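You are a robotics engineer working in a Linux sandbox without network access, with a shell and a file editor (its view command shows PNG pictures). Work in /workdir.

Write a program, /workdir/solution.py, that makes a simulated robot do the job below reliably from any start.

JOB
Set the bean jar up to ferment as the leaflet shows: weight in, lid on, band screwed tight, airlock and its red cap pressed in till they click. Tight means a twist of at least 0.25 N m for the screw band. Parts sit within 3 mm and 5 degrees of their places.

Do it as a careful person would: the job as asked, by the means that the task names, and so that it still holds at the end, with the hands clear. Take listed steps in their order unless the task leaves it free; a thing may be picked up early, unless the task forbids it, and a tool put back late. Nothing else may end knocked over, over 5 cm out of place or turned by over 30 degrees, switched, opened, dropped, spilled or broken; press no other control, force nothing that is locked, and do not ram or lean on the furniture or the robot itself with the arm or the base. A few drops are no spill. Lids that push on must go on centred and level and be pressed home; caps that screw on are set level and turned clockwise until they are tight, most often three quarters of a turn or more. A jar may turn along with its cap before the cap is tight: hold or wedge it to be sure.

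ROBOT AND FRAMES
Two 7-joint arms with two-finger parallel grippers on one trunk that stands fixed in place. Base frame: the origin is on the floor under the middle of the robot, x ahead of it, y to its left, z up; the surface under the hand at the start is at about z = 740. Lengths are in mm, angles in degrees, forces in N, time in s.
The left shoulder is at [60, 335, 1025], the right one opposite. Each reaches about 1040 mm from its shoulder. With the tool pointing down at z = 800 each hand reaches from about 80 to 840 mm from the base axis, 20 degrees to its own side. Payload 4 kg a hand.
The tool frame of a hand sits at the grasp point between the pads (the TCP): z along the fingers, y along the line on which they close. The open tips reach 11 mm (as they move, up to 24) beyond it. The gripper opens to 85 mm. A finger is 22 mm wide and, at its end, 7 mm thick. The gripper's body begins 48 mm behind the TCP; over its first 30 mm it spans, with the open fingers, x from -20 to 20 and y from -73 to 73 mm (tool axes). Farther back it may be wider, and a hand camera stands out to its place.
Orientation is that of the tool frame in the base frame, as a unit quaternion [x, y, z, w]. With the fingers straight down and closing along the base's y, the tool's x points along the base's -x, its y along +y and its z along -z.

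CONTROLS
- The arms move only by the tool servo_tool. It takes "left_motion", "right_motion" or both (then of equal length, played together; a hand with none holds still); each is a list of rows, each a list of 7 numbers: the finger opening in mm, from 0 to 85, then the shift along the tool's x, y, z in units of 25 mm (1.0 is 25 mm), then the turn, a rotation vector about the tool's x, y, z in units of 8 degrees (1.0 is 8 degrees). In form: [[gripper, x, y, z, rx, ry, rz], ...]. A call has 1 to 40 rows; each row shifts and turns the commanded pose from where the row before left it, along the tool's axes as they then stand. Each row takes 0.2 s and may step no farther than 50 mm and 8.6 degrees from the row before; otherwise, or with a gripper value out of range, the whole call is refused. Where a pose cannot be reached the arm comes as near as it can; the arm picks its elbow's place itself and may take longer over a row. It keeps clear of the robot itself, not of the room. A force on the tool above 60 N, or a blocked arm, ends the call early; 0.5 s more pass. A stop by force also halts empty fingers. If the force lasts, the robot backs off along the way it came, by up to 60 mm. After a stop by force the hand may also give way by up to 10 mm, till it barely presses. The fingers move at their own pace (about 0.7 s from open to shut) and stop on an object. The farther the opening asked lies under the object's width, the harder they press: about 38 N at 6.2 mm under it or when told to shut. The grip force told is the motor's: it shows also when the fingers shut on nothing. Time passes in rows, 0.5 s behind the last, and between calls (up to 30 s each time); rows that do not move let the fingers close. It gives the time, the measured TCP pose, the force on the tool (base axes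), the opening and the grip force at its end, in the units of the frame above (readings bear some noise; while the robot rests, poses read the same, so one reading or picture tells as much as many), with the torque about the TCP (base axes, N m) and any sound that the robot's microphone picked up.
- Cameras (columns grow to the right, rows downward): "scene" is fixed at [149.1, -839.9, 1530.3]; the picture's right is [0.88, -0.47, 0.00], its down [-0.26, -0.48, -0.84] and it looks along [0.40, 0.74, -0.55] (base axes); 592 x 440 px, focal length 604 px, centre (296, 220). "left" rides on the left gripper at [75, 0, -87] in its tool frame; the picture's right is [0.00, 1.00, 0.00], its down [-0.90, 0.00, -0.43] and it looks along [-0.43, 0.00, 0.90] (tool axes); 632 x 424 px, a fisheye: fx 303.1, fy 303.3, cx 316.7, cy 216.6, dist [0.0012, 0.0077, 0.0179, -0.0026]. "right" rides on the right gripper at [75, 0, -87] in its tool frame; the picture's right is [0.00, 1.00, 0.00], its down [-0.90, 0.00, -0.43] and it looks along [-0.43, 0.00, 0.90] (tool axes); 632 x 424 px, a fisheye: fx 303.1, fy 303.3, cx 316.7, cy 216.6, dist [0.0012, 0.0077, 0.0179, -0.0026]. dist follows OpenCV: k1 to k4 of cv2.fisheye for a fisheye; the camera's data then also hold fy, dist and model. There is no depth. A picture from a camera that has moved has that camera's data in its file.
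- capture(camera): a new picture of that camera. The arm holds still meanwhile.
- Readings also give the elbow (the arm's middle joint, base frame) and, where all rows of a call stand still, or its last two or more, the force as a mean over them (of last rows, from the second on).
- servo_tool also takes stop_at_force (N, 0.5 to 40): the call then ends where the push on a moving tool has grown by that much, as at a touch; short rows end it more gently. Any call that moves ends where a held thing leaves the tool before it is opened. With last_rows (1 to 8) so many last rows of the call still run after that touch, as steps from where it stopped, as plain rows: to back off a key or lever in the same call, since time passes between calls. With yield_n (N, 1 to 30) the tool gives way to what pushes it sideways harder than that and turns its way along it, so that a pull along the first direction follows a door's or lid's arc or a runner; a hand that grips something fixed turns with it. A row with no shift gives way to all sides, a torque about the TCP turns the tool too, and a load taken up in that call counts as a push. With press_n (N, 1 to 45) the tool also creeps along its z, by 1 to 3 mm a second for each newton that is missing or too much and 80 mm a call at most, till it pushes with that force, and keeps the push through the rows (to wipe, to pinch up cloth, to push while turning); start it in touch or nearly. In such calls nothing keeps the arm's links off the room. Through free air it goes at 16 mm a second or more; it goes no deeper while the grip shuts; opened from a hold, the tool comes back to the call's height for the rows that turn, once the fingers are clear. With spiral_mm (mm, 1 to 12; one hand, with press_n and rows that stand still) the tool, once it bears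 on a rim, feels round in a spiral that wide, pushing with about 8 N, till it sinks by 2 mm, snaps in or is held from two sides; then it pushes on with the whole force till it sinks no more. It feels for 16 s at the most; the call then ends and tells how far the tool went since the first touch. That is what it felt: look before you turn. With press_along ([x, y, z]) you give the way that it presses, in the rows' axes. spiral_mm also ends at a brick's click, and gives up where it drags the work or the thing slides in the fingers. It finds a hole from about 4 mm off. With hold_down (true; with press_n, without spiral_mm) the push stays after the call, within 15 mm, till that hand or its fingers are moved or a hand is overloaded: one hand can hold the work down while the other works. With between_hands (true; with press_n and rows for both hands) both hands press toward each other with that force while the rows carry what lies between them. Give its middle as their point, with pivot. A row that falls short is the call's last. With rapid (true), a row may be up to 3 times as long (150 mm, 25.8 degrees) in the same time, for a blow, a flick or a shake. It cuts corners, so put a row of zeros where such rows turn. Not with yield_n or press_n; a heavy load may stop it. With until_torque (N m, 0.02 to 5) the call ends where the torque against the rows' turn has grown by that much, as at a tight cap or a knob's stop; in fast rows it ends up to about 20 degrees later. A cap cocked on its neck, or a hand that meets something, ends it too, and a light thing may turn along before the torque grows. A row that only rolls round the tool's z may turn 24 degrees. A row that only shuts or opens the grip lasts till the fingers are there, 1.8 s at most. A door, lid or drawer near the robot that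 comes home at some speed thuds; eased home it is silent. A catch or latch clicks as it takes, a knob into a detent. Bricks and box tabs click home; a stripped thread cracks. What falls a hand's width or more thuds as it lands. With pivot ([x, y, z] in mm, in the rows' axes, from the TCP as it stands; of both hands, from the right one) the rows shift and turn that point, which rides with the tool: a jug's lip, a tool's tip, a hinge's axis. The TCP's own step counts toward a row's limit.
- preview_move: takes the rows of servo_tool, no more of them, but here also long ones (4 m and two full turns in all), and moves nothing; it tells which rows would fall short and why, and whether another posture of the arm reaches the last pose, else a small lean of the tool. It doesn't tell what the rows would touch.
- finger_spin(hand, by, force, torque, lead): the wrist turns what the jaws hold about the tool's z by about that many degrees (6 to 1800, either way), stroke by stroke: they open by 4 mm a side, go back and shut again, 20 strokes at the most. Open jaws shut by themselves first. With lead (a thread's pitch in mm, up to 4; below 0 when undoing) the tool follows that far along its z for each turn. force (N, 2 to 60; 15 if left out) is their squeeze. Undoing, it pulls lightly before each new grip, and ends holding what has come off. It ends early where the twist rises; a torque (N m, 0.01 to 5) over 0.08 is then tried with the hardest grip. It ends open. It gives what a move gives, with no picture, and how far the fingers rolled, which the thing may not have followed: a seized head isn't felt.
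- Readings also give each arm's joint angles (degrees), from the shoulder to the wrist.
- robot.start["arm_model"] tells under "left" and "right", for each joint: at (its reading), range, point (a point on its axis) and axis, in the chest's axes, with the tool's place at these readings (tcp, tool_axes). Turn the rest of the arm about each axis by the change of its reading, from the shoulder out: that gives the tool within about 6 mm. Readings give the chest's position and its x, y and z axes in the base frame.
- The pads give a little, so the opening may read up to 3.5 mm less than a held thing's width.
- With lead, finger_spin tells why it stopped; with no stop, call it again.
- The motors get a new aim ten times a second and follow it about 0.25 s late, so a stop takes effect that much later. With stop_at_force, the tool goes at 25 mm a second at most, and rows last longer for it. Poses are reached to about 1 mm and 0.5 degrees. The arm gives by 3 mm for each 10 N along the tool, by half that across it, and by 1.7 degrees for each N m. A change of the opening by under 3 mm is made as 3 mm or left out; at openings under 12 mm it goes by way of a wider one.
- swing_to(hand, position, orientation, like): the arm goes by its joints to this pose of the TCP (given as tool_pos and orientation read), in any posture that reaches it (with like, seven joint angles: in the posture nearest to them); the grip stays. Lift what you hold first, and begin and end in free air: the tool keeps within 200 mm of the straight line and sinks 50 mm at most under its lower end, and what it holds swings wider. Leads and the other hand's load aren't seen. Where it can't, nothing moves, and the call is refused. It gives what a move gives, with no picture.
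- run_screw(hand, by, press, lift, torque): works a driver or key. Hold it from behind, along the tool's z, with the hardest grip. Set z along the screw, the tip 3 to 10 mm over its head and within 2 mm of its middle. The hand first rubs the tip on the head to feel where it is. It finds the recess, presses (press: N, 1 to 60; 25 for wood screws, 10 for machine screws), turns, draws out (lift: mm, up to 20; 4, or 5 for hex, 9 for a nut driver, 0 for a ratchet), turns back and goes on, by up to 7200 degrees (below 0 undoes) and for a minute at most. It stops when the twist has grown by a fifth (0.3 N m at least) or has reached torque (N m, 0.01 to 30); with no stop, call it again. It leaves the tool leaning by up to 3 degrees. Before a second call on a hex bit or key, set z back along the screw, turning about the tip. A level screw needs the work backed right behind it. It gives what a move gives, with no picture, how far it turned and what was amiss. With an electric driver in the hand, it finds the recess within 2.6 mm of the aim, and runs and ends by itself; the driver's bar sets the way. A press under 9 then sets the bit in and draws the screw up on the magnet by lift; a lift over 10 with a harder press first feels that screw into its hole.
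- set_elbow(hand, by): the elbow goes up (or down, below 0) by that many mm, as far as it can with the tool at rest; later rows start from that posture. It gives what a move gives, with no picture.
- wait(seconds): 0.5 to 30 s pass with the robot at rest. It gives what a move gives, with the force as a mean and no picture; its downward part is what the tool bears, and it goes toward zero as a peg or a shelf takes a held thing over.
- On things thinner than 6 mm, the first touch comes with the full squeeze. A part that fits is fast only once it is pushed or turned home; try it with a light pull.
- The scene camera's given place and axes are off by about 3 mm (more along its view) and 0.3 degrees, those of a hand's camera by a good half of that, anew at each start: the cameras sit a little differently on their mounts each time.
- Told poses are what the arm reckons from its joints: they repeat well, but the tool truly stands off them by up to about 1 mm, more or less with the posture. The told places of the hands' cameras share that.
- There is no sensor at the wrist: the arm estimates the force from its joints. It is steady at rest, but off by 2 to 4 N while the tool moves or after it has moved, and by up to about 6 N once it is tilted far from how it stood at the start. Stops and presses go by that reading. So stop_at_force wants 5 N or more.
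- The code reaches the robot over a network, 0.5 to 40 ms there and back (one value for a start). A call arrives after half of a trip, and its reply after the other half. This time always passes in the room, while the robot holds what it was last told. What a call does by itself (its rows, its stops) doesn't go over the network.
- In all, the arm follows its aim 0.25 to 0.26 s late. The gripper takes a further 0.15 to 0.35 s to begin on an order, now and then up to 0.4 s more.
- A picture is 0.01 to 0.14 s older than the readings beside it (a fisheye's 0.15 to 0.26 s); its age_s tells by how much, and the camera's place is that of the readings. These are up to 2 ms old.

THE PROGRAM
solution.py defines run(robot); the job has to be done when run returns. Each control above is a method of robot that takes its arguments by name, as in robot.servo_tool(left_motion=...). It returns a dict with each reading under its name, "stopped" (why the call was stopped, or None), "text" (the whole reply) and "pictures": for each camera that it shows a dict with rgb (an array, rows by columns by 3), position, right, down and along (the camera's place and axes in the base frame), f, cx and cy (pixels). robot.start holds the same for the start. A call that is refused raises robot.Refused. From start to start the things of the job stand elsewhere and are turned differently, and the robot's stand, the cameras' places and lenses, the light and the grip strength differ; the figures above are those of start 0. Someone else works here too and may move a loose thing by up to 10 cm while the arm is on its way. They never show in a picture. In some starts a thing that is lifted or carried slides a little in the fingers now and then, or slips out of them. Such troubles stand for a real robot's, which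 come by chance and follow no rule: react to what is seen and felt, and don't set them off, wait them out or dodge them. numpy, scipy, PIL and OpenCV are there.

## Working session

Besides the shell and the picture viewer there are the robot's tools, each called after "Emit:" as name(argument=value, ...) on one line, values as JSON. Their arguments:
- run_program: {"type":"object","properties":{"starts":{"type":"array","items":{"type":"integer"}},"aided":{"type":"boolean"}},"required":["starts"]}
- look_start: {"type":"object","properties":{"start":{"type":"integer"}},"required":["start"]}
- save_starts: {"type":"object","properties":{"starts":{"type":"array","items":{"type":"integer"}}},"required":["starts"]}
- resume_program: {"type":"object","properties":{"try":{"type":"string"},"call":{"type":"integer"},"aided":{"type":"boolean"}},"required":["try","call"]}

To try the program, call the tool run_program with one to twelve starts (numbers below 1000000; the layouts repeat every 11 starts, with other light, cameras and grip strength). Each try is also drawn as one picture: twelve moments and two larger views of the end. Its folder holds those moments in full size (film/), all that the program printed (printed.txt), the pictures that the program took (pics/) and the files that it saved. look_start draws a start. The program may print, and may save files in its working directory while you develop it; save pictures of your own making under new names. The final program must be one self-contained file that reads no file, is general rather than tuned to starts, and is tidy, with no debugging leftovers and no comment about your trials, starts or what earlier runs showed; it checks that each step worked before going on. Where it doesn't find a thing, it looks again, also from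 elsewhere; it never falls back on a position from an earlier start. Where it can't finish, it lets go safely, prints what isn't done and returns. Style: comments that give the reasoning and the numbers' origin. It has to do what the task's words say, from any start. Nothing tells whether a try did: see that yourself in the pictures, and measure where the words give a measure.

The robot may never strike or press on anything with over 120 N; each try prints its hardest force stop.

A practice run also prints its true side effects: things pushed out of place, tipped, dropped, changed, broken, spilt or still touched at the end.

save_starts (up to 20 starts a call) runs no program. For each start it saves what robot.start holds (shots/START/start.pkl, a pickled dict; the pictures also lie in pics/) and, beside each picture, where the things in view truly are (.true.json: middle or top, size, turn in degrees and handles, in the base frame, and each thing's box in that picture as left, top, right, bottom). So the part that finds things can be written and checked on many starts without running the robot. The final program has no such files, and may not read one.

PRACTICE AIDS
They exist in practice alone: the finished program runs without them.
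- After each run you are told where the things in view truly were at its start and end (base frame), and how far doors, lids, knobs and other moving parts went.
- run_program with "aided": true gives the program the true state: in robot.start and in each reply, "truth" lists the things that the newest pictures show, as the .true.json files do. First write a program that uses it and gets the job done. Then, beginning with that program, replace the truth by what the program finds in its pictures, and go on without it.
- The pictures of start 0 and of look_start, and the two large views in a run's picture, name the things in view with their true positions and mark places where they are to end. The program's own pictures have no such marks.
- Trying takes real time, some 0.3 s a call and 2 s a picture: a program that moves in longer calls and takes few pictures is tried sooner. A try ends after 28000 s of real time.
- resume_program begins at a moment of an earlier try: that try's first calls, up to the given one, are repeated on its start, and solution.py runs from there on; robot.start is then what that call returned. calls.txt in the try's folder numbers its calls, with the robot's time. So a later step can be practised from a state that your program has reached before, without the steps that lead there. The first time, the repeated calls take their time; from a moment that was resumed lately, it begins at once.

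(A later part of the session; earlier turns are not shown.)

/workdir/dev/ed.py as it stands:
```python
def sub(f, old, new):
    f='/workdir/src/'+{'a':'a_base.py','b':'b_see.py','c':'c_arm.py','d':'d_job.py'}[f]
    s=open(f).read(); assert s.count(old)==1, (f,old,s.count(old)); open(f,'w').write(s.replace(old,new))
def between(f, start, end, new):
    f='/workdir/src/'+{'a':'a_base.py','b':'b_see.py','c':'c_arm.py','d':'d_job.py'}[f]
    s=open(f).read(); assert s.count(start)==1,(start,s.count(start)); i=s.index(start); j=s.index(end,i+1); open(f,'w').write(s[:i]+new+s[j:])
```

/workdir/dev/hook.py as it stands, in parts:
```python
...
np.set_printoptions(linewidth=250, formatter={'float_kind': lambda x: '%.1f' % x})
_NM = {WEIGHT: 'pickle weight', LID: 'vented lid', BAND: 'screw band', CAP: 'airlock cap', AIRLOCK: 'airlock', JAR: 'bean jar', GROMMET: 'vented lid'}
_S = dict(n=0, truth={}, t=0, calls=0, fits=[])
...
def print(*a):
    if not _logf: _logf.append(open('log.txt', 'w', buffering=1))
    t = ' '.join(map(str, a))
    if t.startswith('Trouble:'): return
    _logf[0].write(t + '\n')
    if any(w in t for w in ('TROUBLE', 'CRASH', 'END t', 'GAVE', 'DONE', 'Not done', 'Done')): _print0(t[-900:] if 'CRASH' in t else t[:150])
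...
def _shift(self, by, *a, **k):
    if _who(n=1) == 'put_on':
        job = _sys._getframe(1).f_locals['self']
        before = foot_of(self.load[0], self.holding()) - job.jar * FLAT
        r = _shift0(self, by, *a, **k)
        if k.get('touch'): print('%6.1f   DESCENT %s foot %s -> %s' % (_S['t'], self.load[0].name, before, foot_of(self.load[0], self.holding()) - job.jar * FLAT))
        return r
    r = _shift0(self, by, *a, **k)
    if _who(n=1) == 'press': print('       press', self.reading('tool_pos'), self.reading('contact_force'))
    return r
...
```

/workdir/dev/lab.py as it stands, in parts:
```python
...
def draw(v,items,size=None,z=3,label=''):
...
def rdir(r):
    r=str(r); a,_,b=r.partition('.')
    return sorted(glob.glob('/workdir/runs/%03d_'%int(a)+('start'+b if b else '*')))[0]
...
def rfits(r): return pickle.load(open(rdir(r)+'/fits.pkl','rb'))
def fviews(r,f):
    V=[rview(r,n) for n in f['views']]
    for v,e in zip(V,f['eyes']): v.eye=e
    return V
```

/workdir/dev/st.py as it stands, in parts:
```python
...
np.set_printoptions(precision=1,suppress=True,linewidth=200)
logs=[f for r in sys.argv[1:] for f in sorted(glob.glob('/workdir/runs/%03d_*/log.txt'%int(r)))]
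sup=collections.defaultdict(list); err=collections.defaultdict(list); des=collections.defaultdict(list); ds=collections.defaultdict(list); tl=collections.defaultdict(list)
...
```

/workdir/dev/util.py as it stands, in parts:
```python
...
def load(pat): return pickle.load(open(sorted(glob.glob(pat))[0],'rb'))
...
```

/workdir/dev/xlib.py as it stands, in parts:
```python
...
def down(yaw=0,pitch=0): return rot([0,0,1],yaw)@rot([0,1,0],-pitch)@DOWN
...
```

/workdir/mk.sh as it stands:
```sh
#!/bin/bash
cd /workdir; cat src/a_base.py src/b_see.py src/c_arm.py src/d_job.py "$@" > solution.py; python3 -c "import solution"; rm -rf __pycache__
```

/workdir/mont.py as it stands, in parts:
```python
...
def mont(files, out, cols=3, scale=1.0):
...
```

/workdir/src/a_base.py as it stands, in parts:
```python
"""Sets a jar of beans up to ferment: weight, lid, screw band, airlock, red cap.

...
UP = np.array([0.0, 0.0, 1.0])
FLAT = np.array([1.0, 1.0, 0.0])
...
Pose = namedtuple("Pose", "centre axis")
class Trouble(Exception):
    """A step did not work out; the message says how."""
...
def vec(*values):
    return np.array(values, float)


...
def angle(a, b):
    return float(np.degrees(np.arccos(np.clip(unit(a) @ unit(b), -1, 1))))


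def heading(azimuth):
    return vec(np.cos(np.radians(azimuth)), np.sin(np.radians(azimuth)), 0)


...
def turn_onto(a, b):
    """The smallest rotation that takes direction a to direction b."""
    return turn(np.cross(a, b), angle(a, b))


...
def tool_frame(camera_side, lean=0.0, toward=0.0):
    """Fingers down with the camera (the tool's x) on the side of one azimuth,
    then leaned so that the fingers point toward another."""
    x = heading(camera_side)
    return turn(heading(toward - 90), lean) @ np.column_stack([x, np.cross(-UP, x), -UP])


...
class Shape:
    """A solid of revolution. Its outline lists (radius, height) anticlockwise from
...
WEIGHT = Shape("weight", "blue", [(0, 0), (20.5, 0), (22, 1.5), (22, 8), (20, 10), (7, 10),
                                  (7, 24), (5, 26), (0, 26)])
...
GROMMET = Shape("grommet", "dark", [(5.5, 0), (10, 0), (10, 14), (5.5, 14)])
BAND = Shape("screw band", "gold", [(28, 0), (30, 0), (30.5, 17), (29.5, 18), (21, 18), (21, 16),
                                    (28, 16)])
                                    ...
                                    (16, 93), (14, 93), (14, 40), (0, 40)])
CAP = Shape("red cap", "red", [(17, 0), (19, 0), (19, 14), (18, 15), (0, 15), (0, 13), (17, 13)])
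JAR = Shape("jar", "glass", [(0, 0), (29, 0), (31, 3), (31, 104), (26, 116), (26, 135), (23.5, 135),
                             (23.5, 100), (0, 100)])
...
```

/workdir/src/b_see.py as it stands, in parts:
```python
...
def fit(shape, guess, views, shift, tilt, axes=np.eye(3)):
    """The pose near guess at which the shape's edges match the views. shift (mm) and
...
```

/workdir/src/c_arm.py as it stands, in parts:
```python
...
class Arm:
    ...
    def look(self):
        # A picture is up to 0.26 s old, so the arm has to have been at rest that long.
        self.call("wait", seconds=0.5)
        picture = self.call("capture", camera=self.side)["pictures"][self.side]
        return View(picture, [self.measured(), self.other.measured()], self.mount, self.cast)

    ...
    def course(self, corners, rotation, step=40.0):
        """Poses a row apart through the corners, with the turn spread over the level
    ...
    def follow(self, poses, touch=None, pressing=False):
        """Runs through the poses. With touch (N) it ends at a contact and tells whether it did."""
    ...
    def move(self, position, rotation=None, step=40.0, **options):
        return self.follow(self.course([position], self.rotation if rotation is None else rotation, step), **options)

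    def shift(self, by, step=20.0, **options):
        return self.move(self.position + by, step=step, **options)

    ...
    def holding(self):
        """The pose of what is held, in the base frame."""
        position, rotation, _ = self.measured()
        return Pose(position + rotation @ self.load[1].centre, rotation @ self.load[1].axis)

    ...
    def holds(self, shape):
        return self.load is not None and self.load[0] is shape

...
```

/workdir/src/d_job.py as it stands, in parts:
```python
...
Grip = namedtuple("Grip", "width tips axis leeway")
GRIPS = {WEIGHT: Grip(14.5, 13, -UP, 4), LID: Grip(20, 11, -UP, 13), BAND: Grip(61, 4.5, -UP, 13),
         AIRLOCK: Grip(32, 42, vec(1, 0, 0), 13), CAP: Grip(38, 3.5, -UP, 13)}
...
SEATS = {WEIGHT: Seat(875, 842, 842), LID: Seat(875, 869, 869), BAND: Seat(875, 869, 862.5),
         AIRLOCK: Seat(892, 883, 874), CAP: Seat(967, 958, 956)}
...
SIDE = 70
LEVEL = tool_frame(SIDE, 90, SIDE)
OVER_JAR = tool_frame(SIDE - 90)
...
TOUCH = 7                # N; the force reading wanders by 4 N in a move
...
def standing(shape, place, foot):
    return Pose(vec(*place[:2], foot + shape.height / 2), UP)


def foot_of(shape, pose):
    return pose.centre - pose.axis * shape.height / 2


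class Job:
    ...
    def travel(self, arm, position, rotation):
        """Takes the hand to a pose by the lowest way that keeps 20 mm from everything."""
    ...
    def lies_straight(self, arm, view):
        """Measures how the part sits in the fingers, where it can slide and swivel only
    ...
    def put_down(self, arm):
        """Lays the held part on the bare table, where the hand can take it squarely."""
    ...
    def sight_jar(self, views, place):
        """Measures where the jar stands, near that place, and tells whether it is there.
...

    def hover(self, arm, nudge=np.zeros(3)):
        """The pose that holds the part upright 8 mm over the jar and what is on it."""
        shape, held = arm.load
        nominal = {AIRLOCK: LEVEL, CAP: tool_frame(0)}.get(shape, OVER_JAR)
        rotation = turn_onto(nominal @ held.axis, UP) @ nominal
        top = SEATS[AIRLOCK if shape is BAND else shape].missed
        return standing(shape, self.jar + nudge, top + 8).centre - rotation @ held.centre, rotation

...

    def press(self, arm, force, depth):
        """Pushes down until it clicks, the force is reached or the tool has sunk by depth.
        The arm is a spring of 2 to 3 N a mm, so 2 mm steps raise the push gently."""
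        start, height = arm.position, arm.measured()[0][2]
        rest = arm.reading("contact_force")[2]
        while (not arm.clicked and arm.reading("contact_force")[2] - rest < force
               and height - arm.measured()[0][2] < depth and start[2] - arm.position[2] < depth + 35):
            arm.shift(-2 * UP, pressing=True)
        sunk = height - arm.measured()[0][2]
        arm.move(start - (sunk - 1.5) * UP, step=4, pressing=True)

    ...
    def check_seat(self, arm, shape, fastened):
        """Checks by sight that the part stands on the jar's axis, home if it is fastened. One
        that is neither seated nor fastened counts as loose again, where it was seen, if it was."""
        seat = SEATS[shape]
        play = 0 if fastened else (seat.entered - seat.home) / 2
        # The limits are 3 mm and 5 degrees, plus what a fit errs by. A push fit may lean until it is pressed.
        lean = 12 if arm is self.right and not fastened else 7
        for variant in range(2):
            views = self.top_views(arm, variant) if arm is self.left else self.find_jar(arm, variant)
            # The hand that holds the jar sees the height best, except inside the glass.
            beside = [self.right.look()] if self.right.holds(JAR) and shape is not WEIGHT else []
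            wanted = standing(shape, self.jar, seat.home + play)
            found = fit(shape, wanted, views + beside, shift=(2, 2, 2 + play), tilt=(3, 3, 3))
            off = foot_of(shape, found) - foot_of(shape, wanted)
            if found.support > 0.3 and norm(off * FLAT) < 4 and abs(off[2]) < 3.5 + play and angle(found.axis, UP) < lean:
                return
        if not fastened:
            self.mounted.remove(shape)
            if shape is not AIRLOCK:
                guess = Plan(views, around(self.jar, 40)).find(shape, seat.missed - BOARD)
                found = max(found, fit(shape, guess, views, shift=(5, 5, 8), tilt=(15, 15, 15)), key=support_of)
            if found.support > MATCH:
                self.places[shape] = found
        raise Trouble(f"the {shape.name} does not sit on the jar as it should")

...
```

View /workdir/view/a.png

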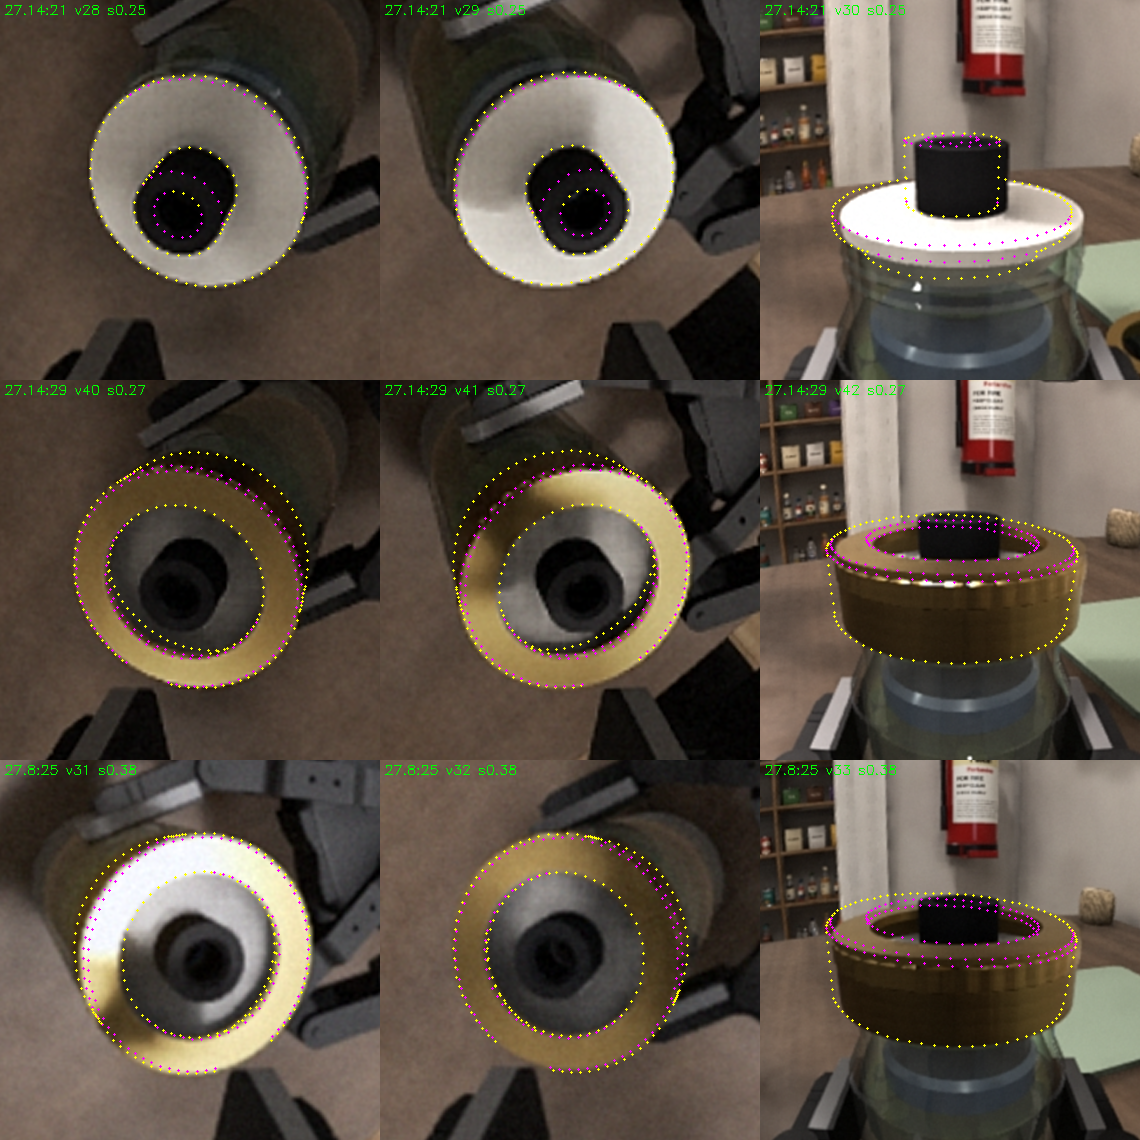

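```bash
cd /workdir/dev && nproc && cat > t7.py <<'E'
import os; os.environ['OMP_NUM_THREADS']='1'; os.environ['OPENBLAS_NUM_THREADS']='1'
from lab import *
from multiprocessing import Pool
import collections
cv2.setNumThreads(1)
NM={'WEIGHT':'pickle weight','LID':'vented lid','BAND':'screw band','CAP':'airlock cap','AIRLOCK':'airlock'}
def band(R=30.5,r=21,R0=None,h=18): return Shape("screw band","gold",[(28,0),(R0 or R-.5,0),(R,h-1),(R-1,h),(r,h),(r,h-2),(28,h-2)])
def air(R=16,h=93): return Shape("airlock","pale",[(0,0),(4.5,0),(4.5,17.5),(8,17.5),(8,30.5),(R,38.5),(R,h),(R-2,h),(R-2,40),(0,40)])
VAR={'BAND':{'now':band(),'31':band(31),'31,21.4':band(31,21.4),'30.5,21.5':band(30.5,21.5),'31,21.8':band(31,21.8)},'AIRLOCK':{'now':air(),'15.75':air(15.75),'15.5':air(15.5)}}
key=sys.argv[1]
runs=[d.split('/')[-1].replace('_start','.') for r in (26,27) for d in sorted(glob.glob('/workdir/runs/%03d_*'%r))]
def one(r):
    out=[]; seen=collections.Counter()
    for f in rfits(r):
        if f['shape']!=key or f['fit'][2]<.2: continue
        seen[f['who']]+=1
        if seen[f['who']]>1: continue
        V=fviews(r,f)[:2]; t=[v.truth.get(NM[key]) for v in V]; t=t[-1] or t[0]
        if not t: continue
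        for n,sh in VAR[key].items():
            p=fit(sh,Pose(*f['guess']),V,f['shift'],f['tilt'],f['axes']); out.append((f['who'],n,p.support,*(p.centre-t['centre']),abs(angle(p.axis,UP)-t['tilt'])))
    return out
with Pool(4) as P: R=sum(P.map(one,runs),[])
np.set_printoptions(precision=1,suppress=True)
for w in sorted({r[0] for r in R}):
    for n in VAR[key]:
        a=np.array([r[2:] for r in R if r[:2]==(w,n)]); print('%-22s %-10s s %.2f min %.2f'%(w,n,a[:,0].mean(),a[:,0].min()),a[:,1:].mean(0),a[:,1:4].std(0))
E
time python3 t7.py BAND; python3 t7.py AIRLOCK
```

```text
2
check_seat<stack       now        s 0.82 min 0.76 [-0.1 -0.4  1.2  2.4] [0.7 0.3 0.3]
check_seat<stack       31         s 0.76 min 0.67 [-0.2 -0.2  0.5  2.3] [0.7 0.3 0.3]
check_seat<stack       31,21.4    s 0.79 min 0.73 [-0.2 -0.2  0.3  1.1] [0.7 0.3 0.3]
check_seat<stack       30.5,21.5  s 0.83 min 0.78 [-0.1 -0.3  0.8  1.5] [0.7 0.3 0.4]
check_seat<stack       31,21.8    s 0.75 min 0.66 [-0.2 -0.2  0.   0.8] [0.7 0.3 0.4]
check_seat<tighten     now        s 0.71 min 0.61 [-0.1 -0.4  1.1  2.7] [0.6 0.5 0.5]
check_seat<tighten     31         s 0.68 min 0.54 [-0.1 -0.2  0.1  1.7] [0.6 0.5 0.6]
check_seat<tighten     31,21.4    s 0.71 min 0.60 [-0.2 -0.1  0.2  1.2] [0.6 0.4 0.5]
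check_seat<tighten     30.5,21.5  s 0.78 min 0.68 [-0.2 -0.2  1.2  2.2] [0.6 0.4 0.5]
check_seat<tighten     31,21.8    s 0.75 min 0.62 [-0.2 -0.1  0.4  0.8] [0.6 0.5 0.5]
grasp<pick_up          now        s 0.84 min 0.79 [ 0.5 -0.3  1.4  1.2] [0.5 0.5 0.7]
grasp<pick_up          31         s 0.79 min 0.77 [ 0.3 -0.3  0.6  0.9] [0.5 0.5 0.7]
grasp<pick_up          31,21.4    s 0.85 min 0.81 [ 0.1 -0.3  0.4  0.5] [0.5 0.5 0.7]
grasp<pick_up          30.5,21.5  s 0.83 min 0.77 [ 0.1 -0.3  1.1  0.6] [0.5 0.5 0.7]
grasp<pick_up          31,21.8    s 0.85 min 0.80 [-0.1 -0.2  0.2  0.3] [0.5 0.5 0.7]
lies_straight<pick_up  now        s 0.95 min 0.86 [ 1.2 -0.3  2.   0.7] [0.4 0.7 0.5]
lies_straight<pick_up  31         s 0.94 min 0.84 [ 0.3 -0.1  0.6  1.1] [0.4 0.6 0.5]
lies_straight<pick_up  31,21.4    s 0.97 min 0.87 [ 0.2 -0.1  0.6  0.6] [0.4 0.6 0.5]
lies_straight<pick_up  30.5,21.5  s 0.97 min 0.94 [ 1.  -0.3  2.3  0.5] [0.5 0.7 0.5]
lies_straight<pick_up  31,21.8    s 0.97 min 0.95 [ 0.1 -0.1  0.8  0.3] [0.4 0.6 0.5]
lies_straight<put_on   now        s 0.95 min 0.88 [ 1.  -0.3  1.7  0.8] [0.5 0.5 0.4]
lies_straight<put_on   31         s 0.95 min 0.85 [0.1 0.  0.4 0.7] [0.4 0.5 0.4]
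lies_straight<put_on   31,21.4    s 0.97 min 0.89 [-0.1  0.1  0.4  0.7] [0.5 0.5 0.3]
lies_straight<put_on   30.5,21.5  s 0.95 min 0.89 [ 0.9 -0.3  2.1  0.4] [0.5 0.5 0.4]
lies_straight<put_on   31,21.8    s 0.96 min 0.91 [-0.1  0.1  0.7  0.3] [0.5 0.5 0.4]
locate<grasp           now        s 0.83 min 0.70 [ 0.5 -0.3  1.3  1.4] [0.6 0.4 0.7]
locate<grasp           31         s 0.83 min 0.78 [ 0.3 -0.2  0.6  1. ] [0.6 0.4 0.7]
locate<grasp           31,21.4    s 0.87 min 0.78 [ 0.2 -0.2  0.7  0.3] [0.6 0.4 0.7]
locate<grasp           30.5,21.5  s 0.84 min 0.71 [ 0.4 -0.3  1.4  0.4] [0.6 0.4 0.7]
locate<grasp           31,21.8    s 0.84 min 0.68 [ 0.2 -0.2  0.7  0.7] [0.6 0.4 0.7]
sight_jar<find_jar     now        s 0.62 min 0.52 [0.5 0.6 0.8 0. ] [0.5 0.6 0.1]
sight_jar<find_jar     31         s 0.61 min 0.52 [0.3 0.5 0.5 0. ] [0.5 0.6 0.1]
sight_jar<find_jar     31,21.4    s 0.62 min 0.54 [0.2 0.5 0.5 0. ] [0.5 0.6 0.1]
sight_jar<find_jar     30.5,21.5  s 0.62 min 0.54 [0.4 0.5 0.8 0. ] [0.5 0.6 0.1]
sight_jar<find_jar     31,21.8    s 0.61 min 0.51 [0.2 0.4 0.5 0. ] [0.5 0.6 0.1]
sight_jar<put_on       now        s 0.58 min 0.55 [1.  0.2 0.6 0. ] [0.4 0.7 0. ]
sight_jar<put_on       31         s 0.55 min 0.49 [0.9 0.1 0.4 0. ] [0.4 0.7 0. ]
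sight_jar<put_on       31,21.4    s 0.57 min 0.53 [0.6 0.2 0.4 0. ] [0.5 0.7 0. ]
sight_jar<put_on       30.5,21.5  s 0.58 min 0.54 [0.7 0.2 0.6 0. ] [0.5 0.7 0. ]
sight_jar<put_on       31,21.8    s 0.56 min 0.52 [0.3 0.2 0.5 0. ] [0.5 0.6 0. ]
sight_jar<take_jar     now        s 0.77 min 0.58 [-0.  -0.7  0.7  0.1] [0.7 0.9 0.4]
sight_jar<take_jar     31         s 0.81 min 0.77 [0.4 0.4 0.4 0.1] [0.6 0.8 0.4]
sight_jar<take_jar     31,21.4    s 0.80 min 0.77 [0.4 0.4 0.4 0. ] [0.6 0.8 0.4]
sight_jar<take_jar     30.5,21.5  s 0.77 min 0.60 [ 0.  -0.6  0.6  0. ] [0.7 0.9 0.4]
sight_jar<take_jar     31,21.8    s 0.81 min 0.76 [0.4 0.5 0.3 0. ] [0.6 0.9 0.4]
check_seat<click_in    now        s 0.62 min 0.52 [-0.1  0.2 -0.9  0.8] [0.2 0.1 0.8]
check_seat<click_in    15.75      s 0.65 min 0.62 [ 0.1  0.3 -0.4  0.7] [0.2 0.2 0.8]
check_seat<click_in    15.5       s 0.63 min 0.59 [0.2 0.5 0.1 0.8] [0.2 0.1 0.7]
check_seat<stack       now        s 0.64 min 0.54 [-0.5 -0.  -0.8  0.6] [0.3 0.4 0.4]
check_seat<stack       15.75      s 0.64 min 0.50 [-0.3  0.1 -0.3  0.5] [0.3 0.4 0.4]
check_seat<stack       15.5       s 0.64 min 0.53 [-0.1  0.4  0.3  0.6] [0.3 0.4 0.4]
grasp<pick_up          now        s 0.73 min 0.58 [-0.2  0.1 -0.5  0.3] [0.4 0.6 0.2]
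grasp<pick_up          15.75      s 0.75 min 0.62 [-0.2  0.1 -0.3  0.5] [0.4 0.6 0.2]
grasp<pick_up          15.5       s 0.74 min 0.61 [-0.1  0.1 -0.3  0.6] [0.5 0.7 0.2]
lies_straight<pick_up  now        s 0.86 min 0.71 [ 0.2 -0.2 -1.6  0.5] [0.6 0.6 0.7]
lies_straight<pick_up  15.75      s 0.87 min 0.72 [ 0.2 -0.1 -1.2  0.8] [0.6 0.5 0.8]
lies_straight<pick_up  15.5       s 0.83 min 0.74 [ 0.2 -0.1 -0.8  1. ] [0.5 0.4 0.7]
lies_straight<put_on   now        s 0.78 min 0.64 [ 0.7  1.2 -0.5  0.6] [0.5 0.4 0.8]
lies_straight<put_on   15.75      s 0.76 min 0.62 [ 0.5  0.7 -0.2  0.6] [0.5 0.5 0.8]
lies_straight<put_on   15.5       s 0.75 min 0.59 [ 0.4  0.3 -0.   0.8] [0.4 0.6 0.8]
locate<grasp           now        s 0.69 min 0.58 [-0.3  0.3 -1.   1. ] [0.6 0.8 0.7]
locate<grasp           15.75      s 0.66 min 0.57 [-0.1  0.4 -0.9  1. ] [0.6 0.8 0.8]
locate<grasp           15.5       s 0.66 min 0.52 [ 0.   0.4 -0.9  0.8] [0.7 0.8 0.7]
real	0m30.276s
user	0m59.042s
sys	0m0.728s
```

```bash
cd /workdir/dev && python3 - <<'E'
from ed import *
between('a','BAND = Shape(','CAP = Shape(','''BAND = Shape("screw band", "gold", [(28, 0), (30.5, 0), (31, 17), (30, 18), (21.7, 18), (21.7, 16),
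                                    (28, 16)])
AIRLOCK = Shape("airlock", "pale", [(0, 0), (4.5, 0), (4.5, 17.5), (8, 17.5), (8, 30.5), (15.6, 38.5),
                                    (15.6, 93), (13.6, 93), (13.6, 40), (0, 40)])
''')
sub('d','BAND: Grip(61,','BAND: Grip(62,')
sub('d','''            # The hand that holds the jar sees the height best, except inside the glass.
            beside = [self.right.look()] if self.right.holds(JAR) and shape is not WEIGHT else []
''','')
sub('d','views + beside','views')
E
cat > t8.py <<'E'
from lab import *
import os
np.set_printoptions(precision=1,suppress=True)
runs=[d.split('/')[-1].replace('_start','.') for r in (26,27) for d in sorted(glob.glob('/workdir/runs/%03d_*'%r))]
ims=[]
for r in runs:
    F=rfits(r); des=[l.split('foot')[1].strip() for l in open(rdir(r)+'/log.txt') if 'DESCENT red' in l]
    tr=[fviews(r,f)[0].truth['airlock cap']['centre'] for f in F if f['shape']=='CAP' and f['who'].startswith('check')][0]
    k=0
    for f in F:
        if f['shape']=='BAND' and f['who']=='sight_jar<put_on':
            V=fviews(r,f); c=f['fit'][0]
            p=fit(AIRLOCK,Pose(vec(c[0],c[1],920.5),UP),V,(1.5,1.5,.5),(1,1,1)); top=p.centre+46.5*p.axis
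            print(r,'s %.2f'%p.support,'top-band',(top-c)[:2],'top-truth',(top-tr)[:2],des[k]); k+=1
            if k==1 and len(ims)<4: ims.append(cv2.resize(draw(V[0],[(AIRLOCK,p)],size=95,z=2),(380,380)))
os.remove('/workdir/view/a.png'); mont(ims,'/workdir/view/a.png',4,1)
E
python3 t8.py
```

```text
026.5 s 1.00 top-band [ 0.1 -2.3] top-truth [ 0.6 -1.2] [0.1 0.3 974.6] -> [0.1 0.5 966.9]
026.5 s 1.00 top-band [ 0.3 -2.3] top-truth [ 1.1 -0.8] [0.0 -0.6 974.5] -> [-0.1 -0.5 967.2]
026.5 s 1.00 top-band [ 0.7 -2. ] top-truth [ 1.3 -0.7] [-0.0 1.3 975.1] -> [0.7 2.1 967.2]
026.5 s 1.00 top-band [ 0.6 -2.2] top-truth [ 1.9 -0.5] [-1.1 -2.2 975.3] -> [-0.0 -1.5 957.9]
026.7 s 0.99 top-band [-0.6 -1. ] top-truth [-0.6 -1.3] [0.2 0.8 975.6] -> [0.4 0.2 965.9]
026.7 s 0.71 top-band [ 3.8 -0.2] top-truth [ 4.  -0.6] [-0.0 -0.5 974.8] -> [0.6 -0.1 957.8]
027.10 s 0.90 top-band [-0.2 -0.3] top-truth [ 0.9 -1. ] [-0.2 0.0 975.1] -> [0.1 0.0 957.7]
027.11 s 0.26 top-band [ 2.9 -0. ] top-truth [3.2 1.7] [-0.3 0.3 974.2] -> [-1.0 -0.2 964.9]
027.11 s 0.28 top-band [ 1.  -0.9] top-truth [1.2 0.6] [0.1 0.3 975.3] -> [0.1 0.4 965.1]
027.11 s 0.44 top-band [ 2.9 -0.3] top-truth [2.7 1.5] [1.0 1.9 975.3] -> [0.7 1.1 966.3]
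027.11 s 0.74 top-band [-1.3 -0.4] top-truth [-1.1  1.4] [-1.0 -2.0 975.6] -> [0.0 -0.9 958.1]
027.12 s 0.95 top-band [-1.   0.4] top-truth [-2.7 -1. ] [0.2 0.2 974.6] -> [1.8 0.7 957.3]
027.13 s 0.44 top-band [ 3.5 -0.2] top-truth [3.7 0.3] [0.0 -0.6 974.8] -> [0.1 -0.4 957.6]
027.14 s 0.92 top-band [-1.5 -0.4] top-truth [-0.1  0.4] [-0.1 0.3 975.3] -> [-0.6 0.2 966.3]
027.14 s 0.95 top-band [-1.6 -0.1] top-truth [0.1 0.5] [-0.3 -0.6 975.0] -> [-0.2 0.3 959.0]
027.15 s 0.90 top-band [0.5 1.6] top-truth [0.9 0.7] [0.7 -0.1 975.3] -> [0.2 0.3 965.8]
027.15 s 0.97 top-band [0.1 0.9] top-truth [ 0.8 -0.1] [0.6 0.3 974.7] -> [0.1 0.7 957.2]
027.6 s 0.99 top-band [-0.8 -1. ] top-truth [0.9 0.5] [-0.5 0.2 975.8] -> [-0.2 0.3 966.1]
027.6 s 0.96 top-band [-1.1 -0.9] top-truth [0.8 0.7] [0.4 0.1 974.7] -> [0.3 -0.4 965.8]
027.6 s 0.33 top-band [ 1.5 -0.5] top-truth [3.5 1.1] [0.6 2.3 975.8] -> [0.8 1.2 966.9]
027.6 s 0.38 top-band [3.  0.3] top-truth [4.8 1.8] [-0.5 -1.3 975.1] -> [-1.1 -1.2 958.4]
027.8 s 0.90 top-band [0.5 0.6] top-truth [1.  0.9] [-0.7 -0.2 974.0] -> [-0.1 0.1 958.5]
```

View /workdir/view/a.png

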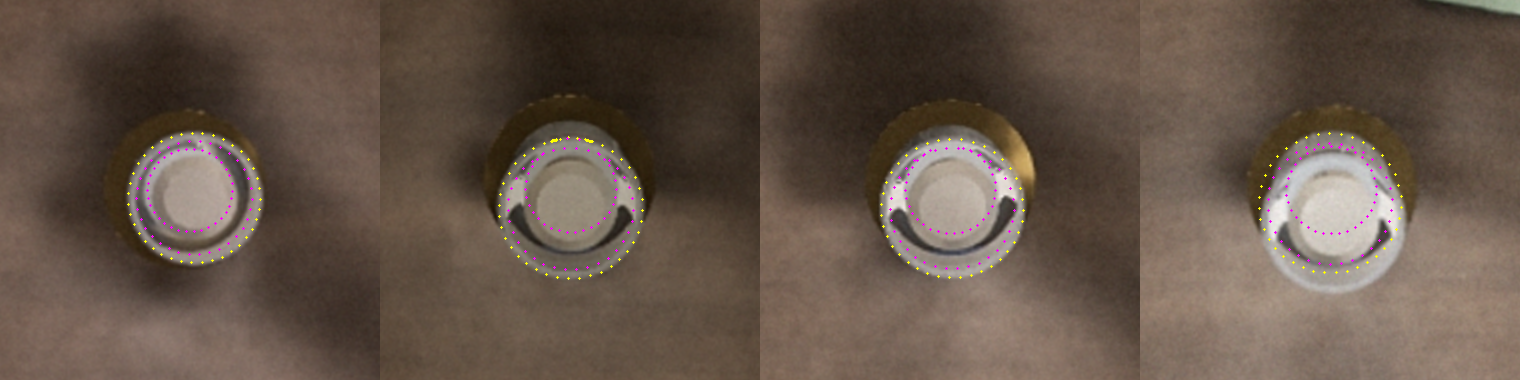

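```bash
cd /workdir/dev && python3 - <<'E'
from ed import *
between('d','    def hover(','    def press(','''    def aim(self, shape, view):
        """Where the part has to come down. The airlock may lean by a degree, which moves its
        rim by more than the cap's play of 1.4 mm, so the cap is aimed at the rim itself."""
        if not self.sight_jar([view], self.jar):
            raise Trouble("the jar is no longer where it was")
        if shape is CAP:
            guess = standing(AIRLOCK, self.jar, SEATS[AIRLOCK].home)
            found = fit(AIRLOCK, guess, [view], shift=(1, 1, 0.5), tilt=(1, 1, 1))
            if found.support > 0.8:
                return found.centre + found.axis * AIRLOCK.height / 2
        return self.jar

    def put_on(self, arm):
        """Lowers the held part into its place. The height at which it stops tells whether
        it went in; if not, all is measured again and it is tried a little aside."""
        shape = arm.load[0]
        seat = SEATS[shape]
        nominal = {AIRLOCK: LEVEL, CAP: tool_frame(0)}.get(shape, OVER_JAR)
        over = SEATS[AIRLOCK if shape is BAND else shape].missed + 8
        # Drawn back by about its offset, the camera is over the jar and the part is out of its
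        # way. Right on the axis, the airlock's rim hides the lid, which is as white as the rim.
        back = (75 if shape is CAP else 60) * nominal[:, 0] * FLAT
        toward, across = heading(SIDE), heading(SIDE + 90)
        for nudge in (0 * UP, 0 * UP, -1.8 * toward, 1.8 * toward, 1.8 * across, -1.8 * across):
            self.travel(arm, standing(shape, self.jar - back, over + 15).centre - nominal @ arm.load[1].centre, nominal)
            view = arm.look()
            if not self.lies_straight(arm, view):
                self.put_down(arm)
                raise Trouble(f"the {shape.name} has shifted in the fingers")
            aim, held = self.aim(shape, view) + nudge, arm.load[1]
            rotation = turn_onto(nominal @ held.axis, UP) @ nominal
            start = standing(shape, aim, over).centre - rotation @ held.centre
            arm.follow(arm.course([start + 6 * UP, start], rotation, step=12))
            # The arm stops up to 1 mm from where it is told; that much is made up.
            arm.shift((aim - foot_of(shape, arm.holding())) * FLAT)
            arm.shift((seat.entered - 4 - foot_of(shape, arm.holding())[2]) * UP, step=2, touch=TOUCH)
            if foot_of(shape, arm.holding())[2] < seat.entered + min(0.45 * (seat.missed - seat.entered), 5):
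                return
            arm.move(start + 10 * UP, step=5)
        raise Trouble(f"the {shape.name} does not go into its place")

''')
E
cd .. && sed -i "s/- job.jar \* FLAT/- aim * FLAT/g; s/job = _sys._getframe(1).f_locals\['self'\]/aim = _sys._getframe(1).f_locals['aim'] - _sys._getframe(1).f_locals['nudge']/" dev/hook.py && ./mk.sh dev/hook.py
```

```text
(no output)
```

Emit:
run_program(starts=[16,17,18,19,20,21,22,23,24,25,26,27], aided=true)

```text
start 16: the program ran to its end; ended at 519 s after 350 calls; force stops 0; side effects: none; picture: runs/028_start16/film.png
truly, at the start (base frame, mm): bean jar middle [710.0, -114.0, 807.0], turned -80.0 degrees; pickle weight middle [864.0, 28.0, 759.0], turned -165.0 degrees; vented lid middle [710.0, 179.0, 759.0], turned 178.0 degrees; screw band middle [682.0, 24.0, 757.0], turned -164.0 degrees; airlock middle [711.0, -376.0, 764.0], turned 42.0 degrees; airlock cap middle [782.0, -325.0, 755.0], turned 180.0 degrees
truly, at the end (base frame, mm): bean jar middle [710.0, -115.0, 807.0], turned -83.0 degrees; pickle weight middle [710.0, -114.0, 855.0], turned 85.0 degrees; vented lid middle [711.0, -114.0, 880.0], turned -161.0 degrees; screw band middle [710.0, -115.0, 871.0], turned 19.0 degrees; airlock middle [711.0, -114.0, 920.0], turned 50.0 degrees; airlock cap middle [711.0, -114.0, 964.0], turned 178.0 degrees; pale green peg board middle [742.0, -281.0, 754.0], turned -89.0 degrees; pale green board middle [746.0, 110.0, 744.0], turned -90.0 degrees
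 313.4 #200 TROUBLE travel<travel: the airlock slipped out of the fingers
Done: the jar is set up to ferment.
END t 519 calls 350 pics 70

start 17: the program ran to its end; ended at 491 s after 326 calls; force stops 0; side effects: none; picture: runs/028_start17/film.png
truly, at the start (base frame, mm): bean jar middle [660.0, -59.0, 807.0], turned -81.0 degrees; pickle weight middle [616.0, 89.0, 761.0], turned -116.0 degrees; vented lid middle [758.0, 255.0, 759.0], turned 121.0 degrees; screw band middle [604.0, 188.0, 757.0], turned -15.0 degrees; airlock middle [646.0, -342.0, 764.0], turned 5.0 degrees; airlock cap middle [607.0, -228.0, 755.0], turned 135.0 degrees; pale green peg board middle [696.0, -240.0, 754.0], turned -90.0 degrees; pale green board middle [689.0, 171.0, 744.0], turned -93.0 degrees
truly, at the end (base frame, mm): bean jar middle [659.0, -58.0, 807.0], turned -81.0 degrees; pickle weight middle [660.0, -58.0, 855.0], turned -117.0 degrees; vented lid middle [658.0, -58.0, 880.0], turned 118.0 degrees; screw band middle [659.0, -58.0, 871.0], turned 144.0 degrees; airlock middle [658.0, -58.0, 920.0], turned -100.0 degrees; airlock cap middle [658.0, -58.0, 964.0], turned 145.0 degrees; pale green peg board middle [696.0, -240.0, 754.0], turned -90.0 degrees; pale green board middle [689.0, 171.0, 744.0], turned -93.0 degrees
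Done: the jar is set up to ferment.
END t 491 calls 326 pics 62

start 18: the program ran to its end; ended at 495 s after 327 calls; force stops 0; side effects: none; picture: runs/028_start18/film.png
truly, at the start (base frame, mm): bean jar middle [711.0, 39.0, 807.0], turned -110.0 degrees; pickle weight middle [845.0, 106.0, 758.0], turned -99.0 degrees; vented lid middle [707.0, 261.0, 759.0], turned 72.0 degrees; screw band middle [655.0, 170.0, 757.0], turned -171.0 degrees; airlock middle [706.0, -254.0, 764.0], turned 56.0 degrees; airlock cap middle [625.0, -151.0, 753.0], turned -80.0 degrees
truly, at the end (base frame, mm): bean jar middle [705.0, 31.0, 807.0], turned -120.0 degrees; pickle weight middle [704.0, 32.0, 855.0], turned -165.0 degrees; vented lid middle [704.0, 32.0, 880.0], turned 43.0 degrees; screw band middle [705.0, 31.0, 871.0], turned -9.0 degrees; airlock middle [704.0, 32.0, 920.0], turned -130.0 degrees; airlock cap middle [704.0, 32.0, 964.0], turned -91.0 degrees; pale green board middle [727.0, 203.0, 744.0], turned -86.0 degrees; pale green peg board middle [746.0, -190.0, 754.0], turned -90.0 degrees
Done: the jar is set up to ferment.
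END t 495 calls 327 pics 63

start 19: the program ran to its end; ended at 434 s after 284 calls; force stops 0; side effects: none; picture: runs/028_start19/film.png
truly, at the start (base frame, mm): bean jar middle [677.0, -80.0, 807.0], turned -83.0 degrees; pickle weight middle [707.0, 84.0, 761.0], turned 102.0 degrees; vented lid middle [785.0, 209.0, 759.0], turned 65.0 degrees; screw band middle [583.0, 75.0, 755.0], turned -46.0 degrees; airlock middle [651.0, -363.0, 764.0], turned -16.0 degrees; airlock cap middle [713.0, -303.0, 755.0], turned -138.0 degrees; pale green peg board middle [689.0, -265.0, 754.0], turned -96.0 degrees; pale green board middle [698.0, 146.0, 744.0], turned -91.0 degrees
truly, at the end (base frame, mm): bean jar middle [676.0, -79.0, 807.0], turned -82.0 degrees; pickle weight middle [675.0, -79.0, 855.0], turned 106.0 degrees; vented lid middle [676.0, -79.0, 880.0], turned 56.0 degrees; screw band middle [676.0, -79.0, 871.0], turned 102.0 degrees; airlock middle [676.0, -79.0, 920.0], turned -99.0 degrees; airlock cap middle [676.0, -79.0, 964.0], turned -138.0 degrees; pale green peg board middle [689.0, -265.0, 754.0], turned -96.0 degrees; pale green board middle [698.0, 146.0, 744.0], turned -91.0 degrees
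Done: the jar is set up to ferment.
END t 434 calls 284 pics 57

start 20: the program ran to its end; ended at 479 s after 324 calls; force stops 0; side effects: none; picture: runs/028_start20/film.png
truly, at the start (base frame, mm): bean jar middle [690.0, -15.0, 807.0], turned -83.0 degrees; pickle weight middle [704.0, 149.0, 761.0], turned -20.0 degrees; vented lid middle [732.0, 269.0, 759.0], turned 105.0 degrees; screw band middle [604.0, 129.0, 757.0], turned -35.0 degrees; airlock middle [575.0, -249.0, 764.0], turned 36.0 degrees; airlock cap middle [662.0, -168.0, 755.0], turned -97.0 degrees; pale green board middle [664.0, 195.0, 744.0], turned -78.0 degrees; pale green peg board middle [681.0, -252.0, 754.0], turned -97.0 degrees
truly, at the end (base frame, mm): bean jar middle [690.0, -15.0, 807.0], turned -82.0 degrees; pickle weight middle [690.0, -14.0, 855.0], turned -21.0 degrees; vented lid middle [690.0, -15.0, 880.0], turned 80.0 degrees; screw band middle [690.0, -15.0, 871.0], turned 140.0 degrees; airlock middle [690.0, -15.0, 920.0], turned -109.0 degrees; airlock cap middle [690.0, -15.0, 964.0], turned -117.0 degrees; pale green board middle [664.0, 195.0, 744.0], turned -78.0 degrees; pale green peg board middle [681.0, -252.0, 754.0], turned -97.0 degrees
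 346.9 #222 TROUBLE press<click_in: the right arm was stopped: stopped in row 1 (right hand): the held thing left the tool; the commanded pose is now 
Done: the jar is set up to ferment.
END t 479 calls 324 pics 60

start 21: the program ran to its end; ended at 547 s after 368 calls; force stops 1, the hardest at 60 N; side effects: none; picture: runs/028_start21/film.png
truly, at the start (base frame, mm): bean jar middle [723.0, -169.0, 807.0], turned -66.0 degrees; pickle weight middle [623.0, 40.0, 758.0], turned 5.0 degrees; vented lid middle [740.0, 145.0, 759.0], turned -100.0 degrees; screw band middle [765.0, -12.0, 757.0], turned -171.0 degrees; airlock middle [716.0, -359.0, 764.0], turned 43.0 degrees; airlock cap middle [695.0, -267.0, 755.0], turned -155.0 degrees
truly, at the end (base frame, mm): bean jar middle [721.0, -171.0, 807.0], turned -65.0 degrees; pickle weight middle [721.0, -171.0, 855.0], turned -26.0 degrees; vented lid middle [720.0, -170.0, 880.0], turned -137.0 degrees; screw band middle [721.0, -171.0, 871.0], turned 15.0 degrees; airlock middle [721.0, -170.0, 921.0], turned -100.0 degrees; airlock cap middle [721.0, -170.0, 964.0], turned -166.0 degrees; pale green peg board middle [743.0, -339.0, 754.0], turned -89.0 degrees
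 308.1 #184 TROUBLE aim<put_on: the jar is no longer where it was
 351.3 #217 TROUBLE travel<travel: the airlock slipped out of the fingers
 353.6 #219 TROUBLE fingers<recover: the left arm was stopped: stopped in row 1 (right hand): the held thing left the tool; the commanded pose is now 
 438.4 #289 TROUBLE press<click_in: the right arm was stopped: stopped in row 1 (right hand): the force on the tool passed its limit at 60 N (the read
Done: the jar is set up to ferment.
END t 547 calls 368 pics 73

start 22: the program ran to its end; ended at 453 s after 300 calls; force stops 0; side effects: none; picture: runs/028_start22/film.png
truly, at the start (base frame, mm): bean jar middle [660.0, -24.0, 807.0], turned -70.0 degrees; pickle weight middle [619.0, 216.0, 761.0], turned -174.0 degrees; vented lid middle [674.0, 282.0, 759.0], turned 83.0 degrees; screw band middle [584.0, 119.0, 755.0], turned -170.0 degrees; airlock middle [653.0, -143.0, 764.0], turned -107.0 degrees; airlock cap middle [732.0, -229.0, 755.0], turned -171.0 degrees; pale green peg board middle [685.0, -196.0, 754.0], turned -95.0 degrees; pale green board middle [698.0, 182.0, 744.0], turned -99.0 degrees
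truly, at the end (base frame, mm): bean jar middle [658.0, -23.0, 807.0], turned -69.0 degrees; pickle weight middle [659.0, -24.0, 855.0], turned 175.0 degrees; vented lid middle [659.0, -23.0, 880.0], turned 63.0 degrees; screw band middle [658.0, -23.0, 871.0], turned -35.0 degrees; airlock middle [659.0, -23.0, 920.0], turned -116.0 degrees; airlock cap middle [659.0, -23.0, 964.0], turned 170.0 degrees; pale green peg board middle [685.0, -196.0, 754.0], turned -95.0 degrees; pale green board middle [698.0, 182.0, 744.0], turned -99.0 degrees
Done: the jar is set up to ferment.
END t 453 calls 300 pics 58

start 23: the program ran to its end; ended at 477 s after 321 calls; force stops 0; side effects: none; picture: runs/028_start23/film.png
truly, at the start (base frame, mm): bean jar middle [657.0, -66.0, 807.0], turned -110.0 degrees; pickle weight middle [725.0, 83.0, 761.0], turned -40.0 degrees; vented lid middle [785.0, 191.0, 759.0], turned 16.0 degrees; screw band middle [577.0, 122.0, 757.0], turned 121.0 degrees; airlock middle [648.0, -342.0, 764.0], turned 165.0 degrees; airlock cap middle [740.0, -255.0, 755.0], turned 86.0 degrees; pale green peg board middle [654.0, -258.0, 754.0], turned -102.0 degrees
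truly, at the end (base frame, mm): bean jar middle [656.0, -64.0, 807.0], turned -108.0 degrees; pickle weight middle [655.0, -64.0, 855.0], turned -37.0 degrees; vented lid middle [656.0, -63.0, 880.0], turned 6.0 degrees; screw band middle [656.0, -64.0, 871.0], turned -82.0 degrees; airlock middle [656.0, -63.0, 920.0], turned -97.0 degrees; airlock cap middle [656.0, -63.0, 964.0], turned 77.0 degrees; pale green peg board middle [654.0, -258.0, 754.0], turned -102.0 degrees; pale green board middle [689.0, 114.0, 744.0], turned -93.0 degrees
  84.9 #53 TROUBLE grasp<pick_up: the weight is no longer where it was
Done: the jar is set up to ferment.
END t 476 calls 321 pics 64

start 24: the program ran to its end; ended at 522 s after 353 calls; force stops 0; side effects: none; picture: runs/028_start24/film.png
truly, at the start (base frame, mm): bean jar middle [729.0, -91.0, 807.0], turned -74.0 degrees; pickle weight middle [770.0, 90.0, 761.0], turned -16.0 degrees; vented lid middle [627.0, 19.0, 756.0], turned -161.0 degrees; screw band middle [669.0, 142.0, 757.0], turned 18.0 degrees; airlock middle [743.0, -195.0, 764.0], turned -109.0 degrees; airlock cap middle [708.0, -350.0, 755.0], turned 172.0 degrees
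truly, at the end (base frame, mm): bean jar middle [721.0, -93.0, 807.0], turned -83.0 degrees; pickle weight middle [719.0, -93.0, 855.0], turned -12.0 degrees; vented lid middle [721.0, -93.0, 880.0], turned 138.0 degrees; screw band middle [721.0, -93.0, 871.0], turned -168.0 degrees; airlock middle [721.0, -93.0, 921.0], turned -117.0 degrees; airlock cap middle [721.0, -93.0, 964.0], turned 165.0 degrees; pale green peg board middle [730.0, -272.0, 754.0], turned -94.0 degrees; pale green board middle [746.0, 110.0, 744.0], turned -90.0 degrees
  87.3 #54 TROUBLE grasp<pick_up: the weight slipped out of the fingers
Done: the jar is set up to ferment.
END t 522 calls 353 pics 70

start 25: the program ran to its end; ended at 455 s after 301 calls; force stops 0; side effects: none; picture: runs/028_start25/film.png
truly, at the start (base frame, mm): bean jar middle [675.0, -85.0, 807.0], turned -100.0 degrees; pickle weight middle [702.0, 56.0, 761.0], turned -118.0 degrees; vented lid middle [761.0, 174.0, 759.0], turned -16.0 degrees; screw band middle [581.0, 15.0, 755.0], turned -164.0 degrees; airlock middle [677.0, -331.0, 764.0], turned 150.0 degrees; airlock cap middle [600.0, -197.0, 755.0], turned 26.0 degrees; pale green peg board middle [647.0, -282.0, 754.0], turned -97.0 degrees
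truly, at the end (base frame, mm): bean jar middle [676.0, -82.0, 807.0], turned -100.0 degrees; pickle weight middle [677.0, -82.0, 855.0], turned -119.0 degrees; vented lid middle [676.0, -82.0, 880.0], turned -20.0 degrees; screw band middle [676.0, -82.0, 871.0], turned -32.0 degrees; airlock middle [676.0, -82.0, 920.0], turned -109.0 degrees; airlock cap middle [676.0, -82.0, 964.0], turned 16.0 degrees; pale green peg board middle [647.0, -282.0, 754.0], turned -97.0 degrees; pale green board middle [697.0, 91.0, 744.0], turned -92.0 degrees
Done: the jar is set up to ferment.
END t 455 calls 301 pics 58

start 26: the program ran to its end; ended at 482 s after 331 calls; force stops 0; side effects: none; picture: runs/028_start26/film.png
truly, at the start (base frame, mm): bean jar middle [661.0, -13.0, 807.0], turned -105.0 degrees; pickle weight middle [766.0, 251.0, 761.0], turned 171.0 degrees; vented lid middle [582.0, 176.0, 759.0], turned 99.0 degrees; screw band middle [727.0, 125.0, 757.0], turned 172.0 degrees; airlock middle [710.0, -279.0, 764.0], turned 137.0 degrees; airlock cap middle [793.0, -138.0, 752.0], turned -126.0 degrees; pale green peg board middle [676.0, -231.0, 754.0], turned -96.0 degrees
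truly, at the end (base frame, mm): bean jar middle [660.0, -10.0, 807.0], turned -108.0 degrees; pickle weight middle [660.0, -10.0, 855.0], turned 162.0 degrees; vented lid middle [660.0, -10.0, 880.0], turned 91.0 degrees; screw band middle [660.0, -10.0, 871.0], turned -15.0 degrees; airlock middle [660.0, -10.0, 920.0], turned -120.0 degrees; airlock cap middle [660.0, -10.0, 964.0], turned -160.0 degrees; pale green peg board middle [676.0, -231.0, 754.0], turned -96.0 degrees; pale green board middle [680.0, 164.0, 744.0], turned -79.0 degrees
 375.1 #248 TROUBLE travel<put_down: the red cap slipped out of the fingers
Done: the jar is set up to ferment.
END t 482 calls 331 pics 65

start 27: the program ran to its end; ended at 513 s after 343 calls; force stops 0; side effects: none; picture: runs/028_start27/film.png
truly, at the start (base frame, mm): bean jar middle [710.0, -114.0, 807.0], turned -80.0 degrees; pickle weight middle [864.0, 28.0, 759.0], turned -165.0 degrees; vented lid middle [710.0, 179.0, 759.0], turned 178.0 degrees; screw band middle [682.0, 24.0, 757.0], turned -164.0 degrees; airlock middle [711.0, -376.0, 764.0], turned 42.0 degrees; airlock cap middle [781.0, -325.0, 755.0], turned 180.0 degrees; pale green peg board middle [742.0, -282.0, 754.0], turned -89.0 degrees; pale green board middle [746.0, 110.0, 744.0], turned -90.0 degrees
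truly, at the end (base frame, mm): bean jar middle [710.0, -114.0, 807.0], turned -80.0 degrees; pickle weight middle [710.0, -114.0, 855.0], turned 121.0 degrees; vented lid middle [710.0, -113.0, 880.0], turned 172.0 degrees; screw band middle [710.0, -114.0, 871.0], turned 22.0 degrees; airlock middle [710.0, -113.0, 920.0], turned -111.0 degrees; airlock cap middle [710.0, -113.0, 964.0], turned -180.0 degrees; pale green peg board middle [742.0, -282.0, 754.0], turned -89.0 degrees; pale green board middle [746.0, 110.0, 744.0], turned -90.0 degrees
Done: the jar is set up to ferment.
END t 513 calls 343 pics 65
```

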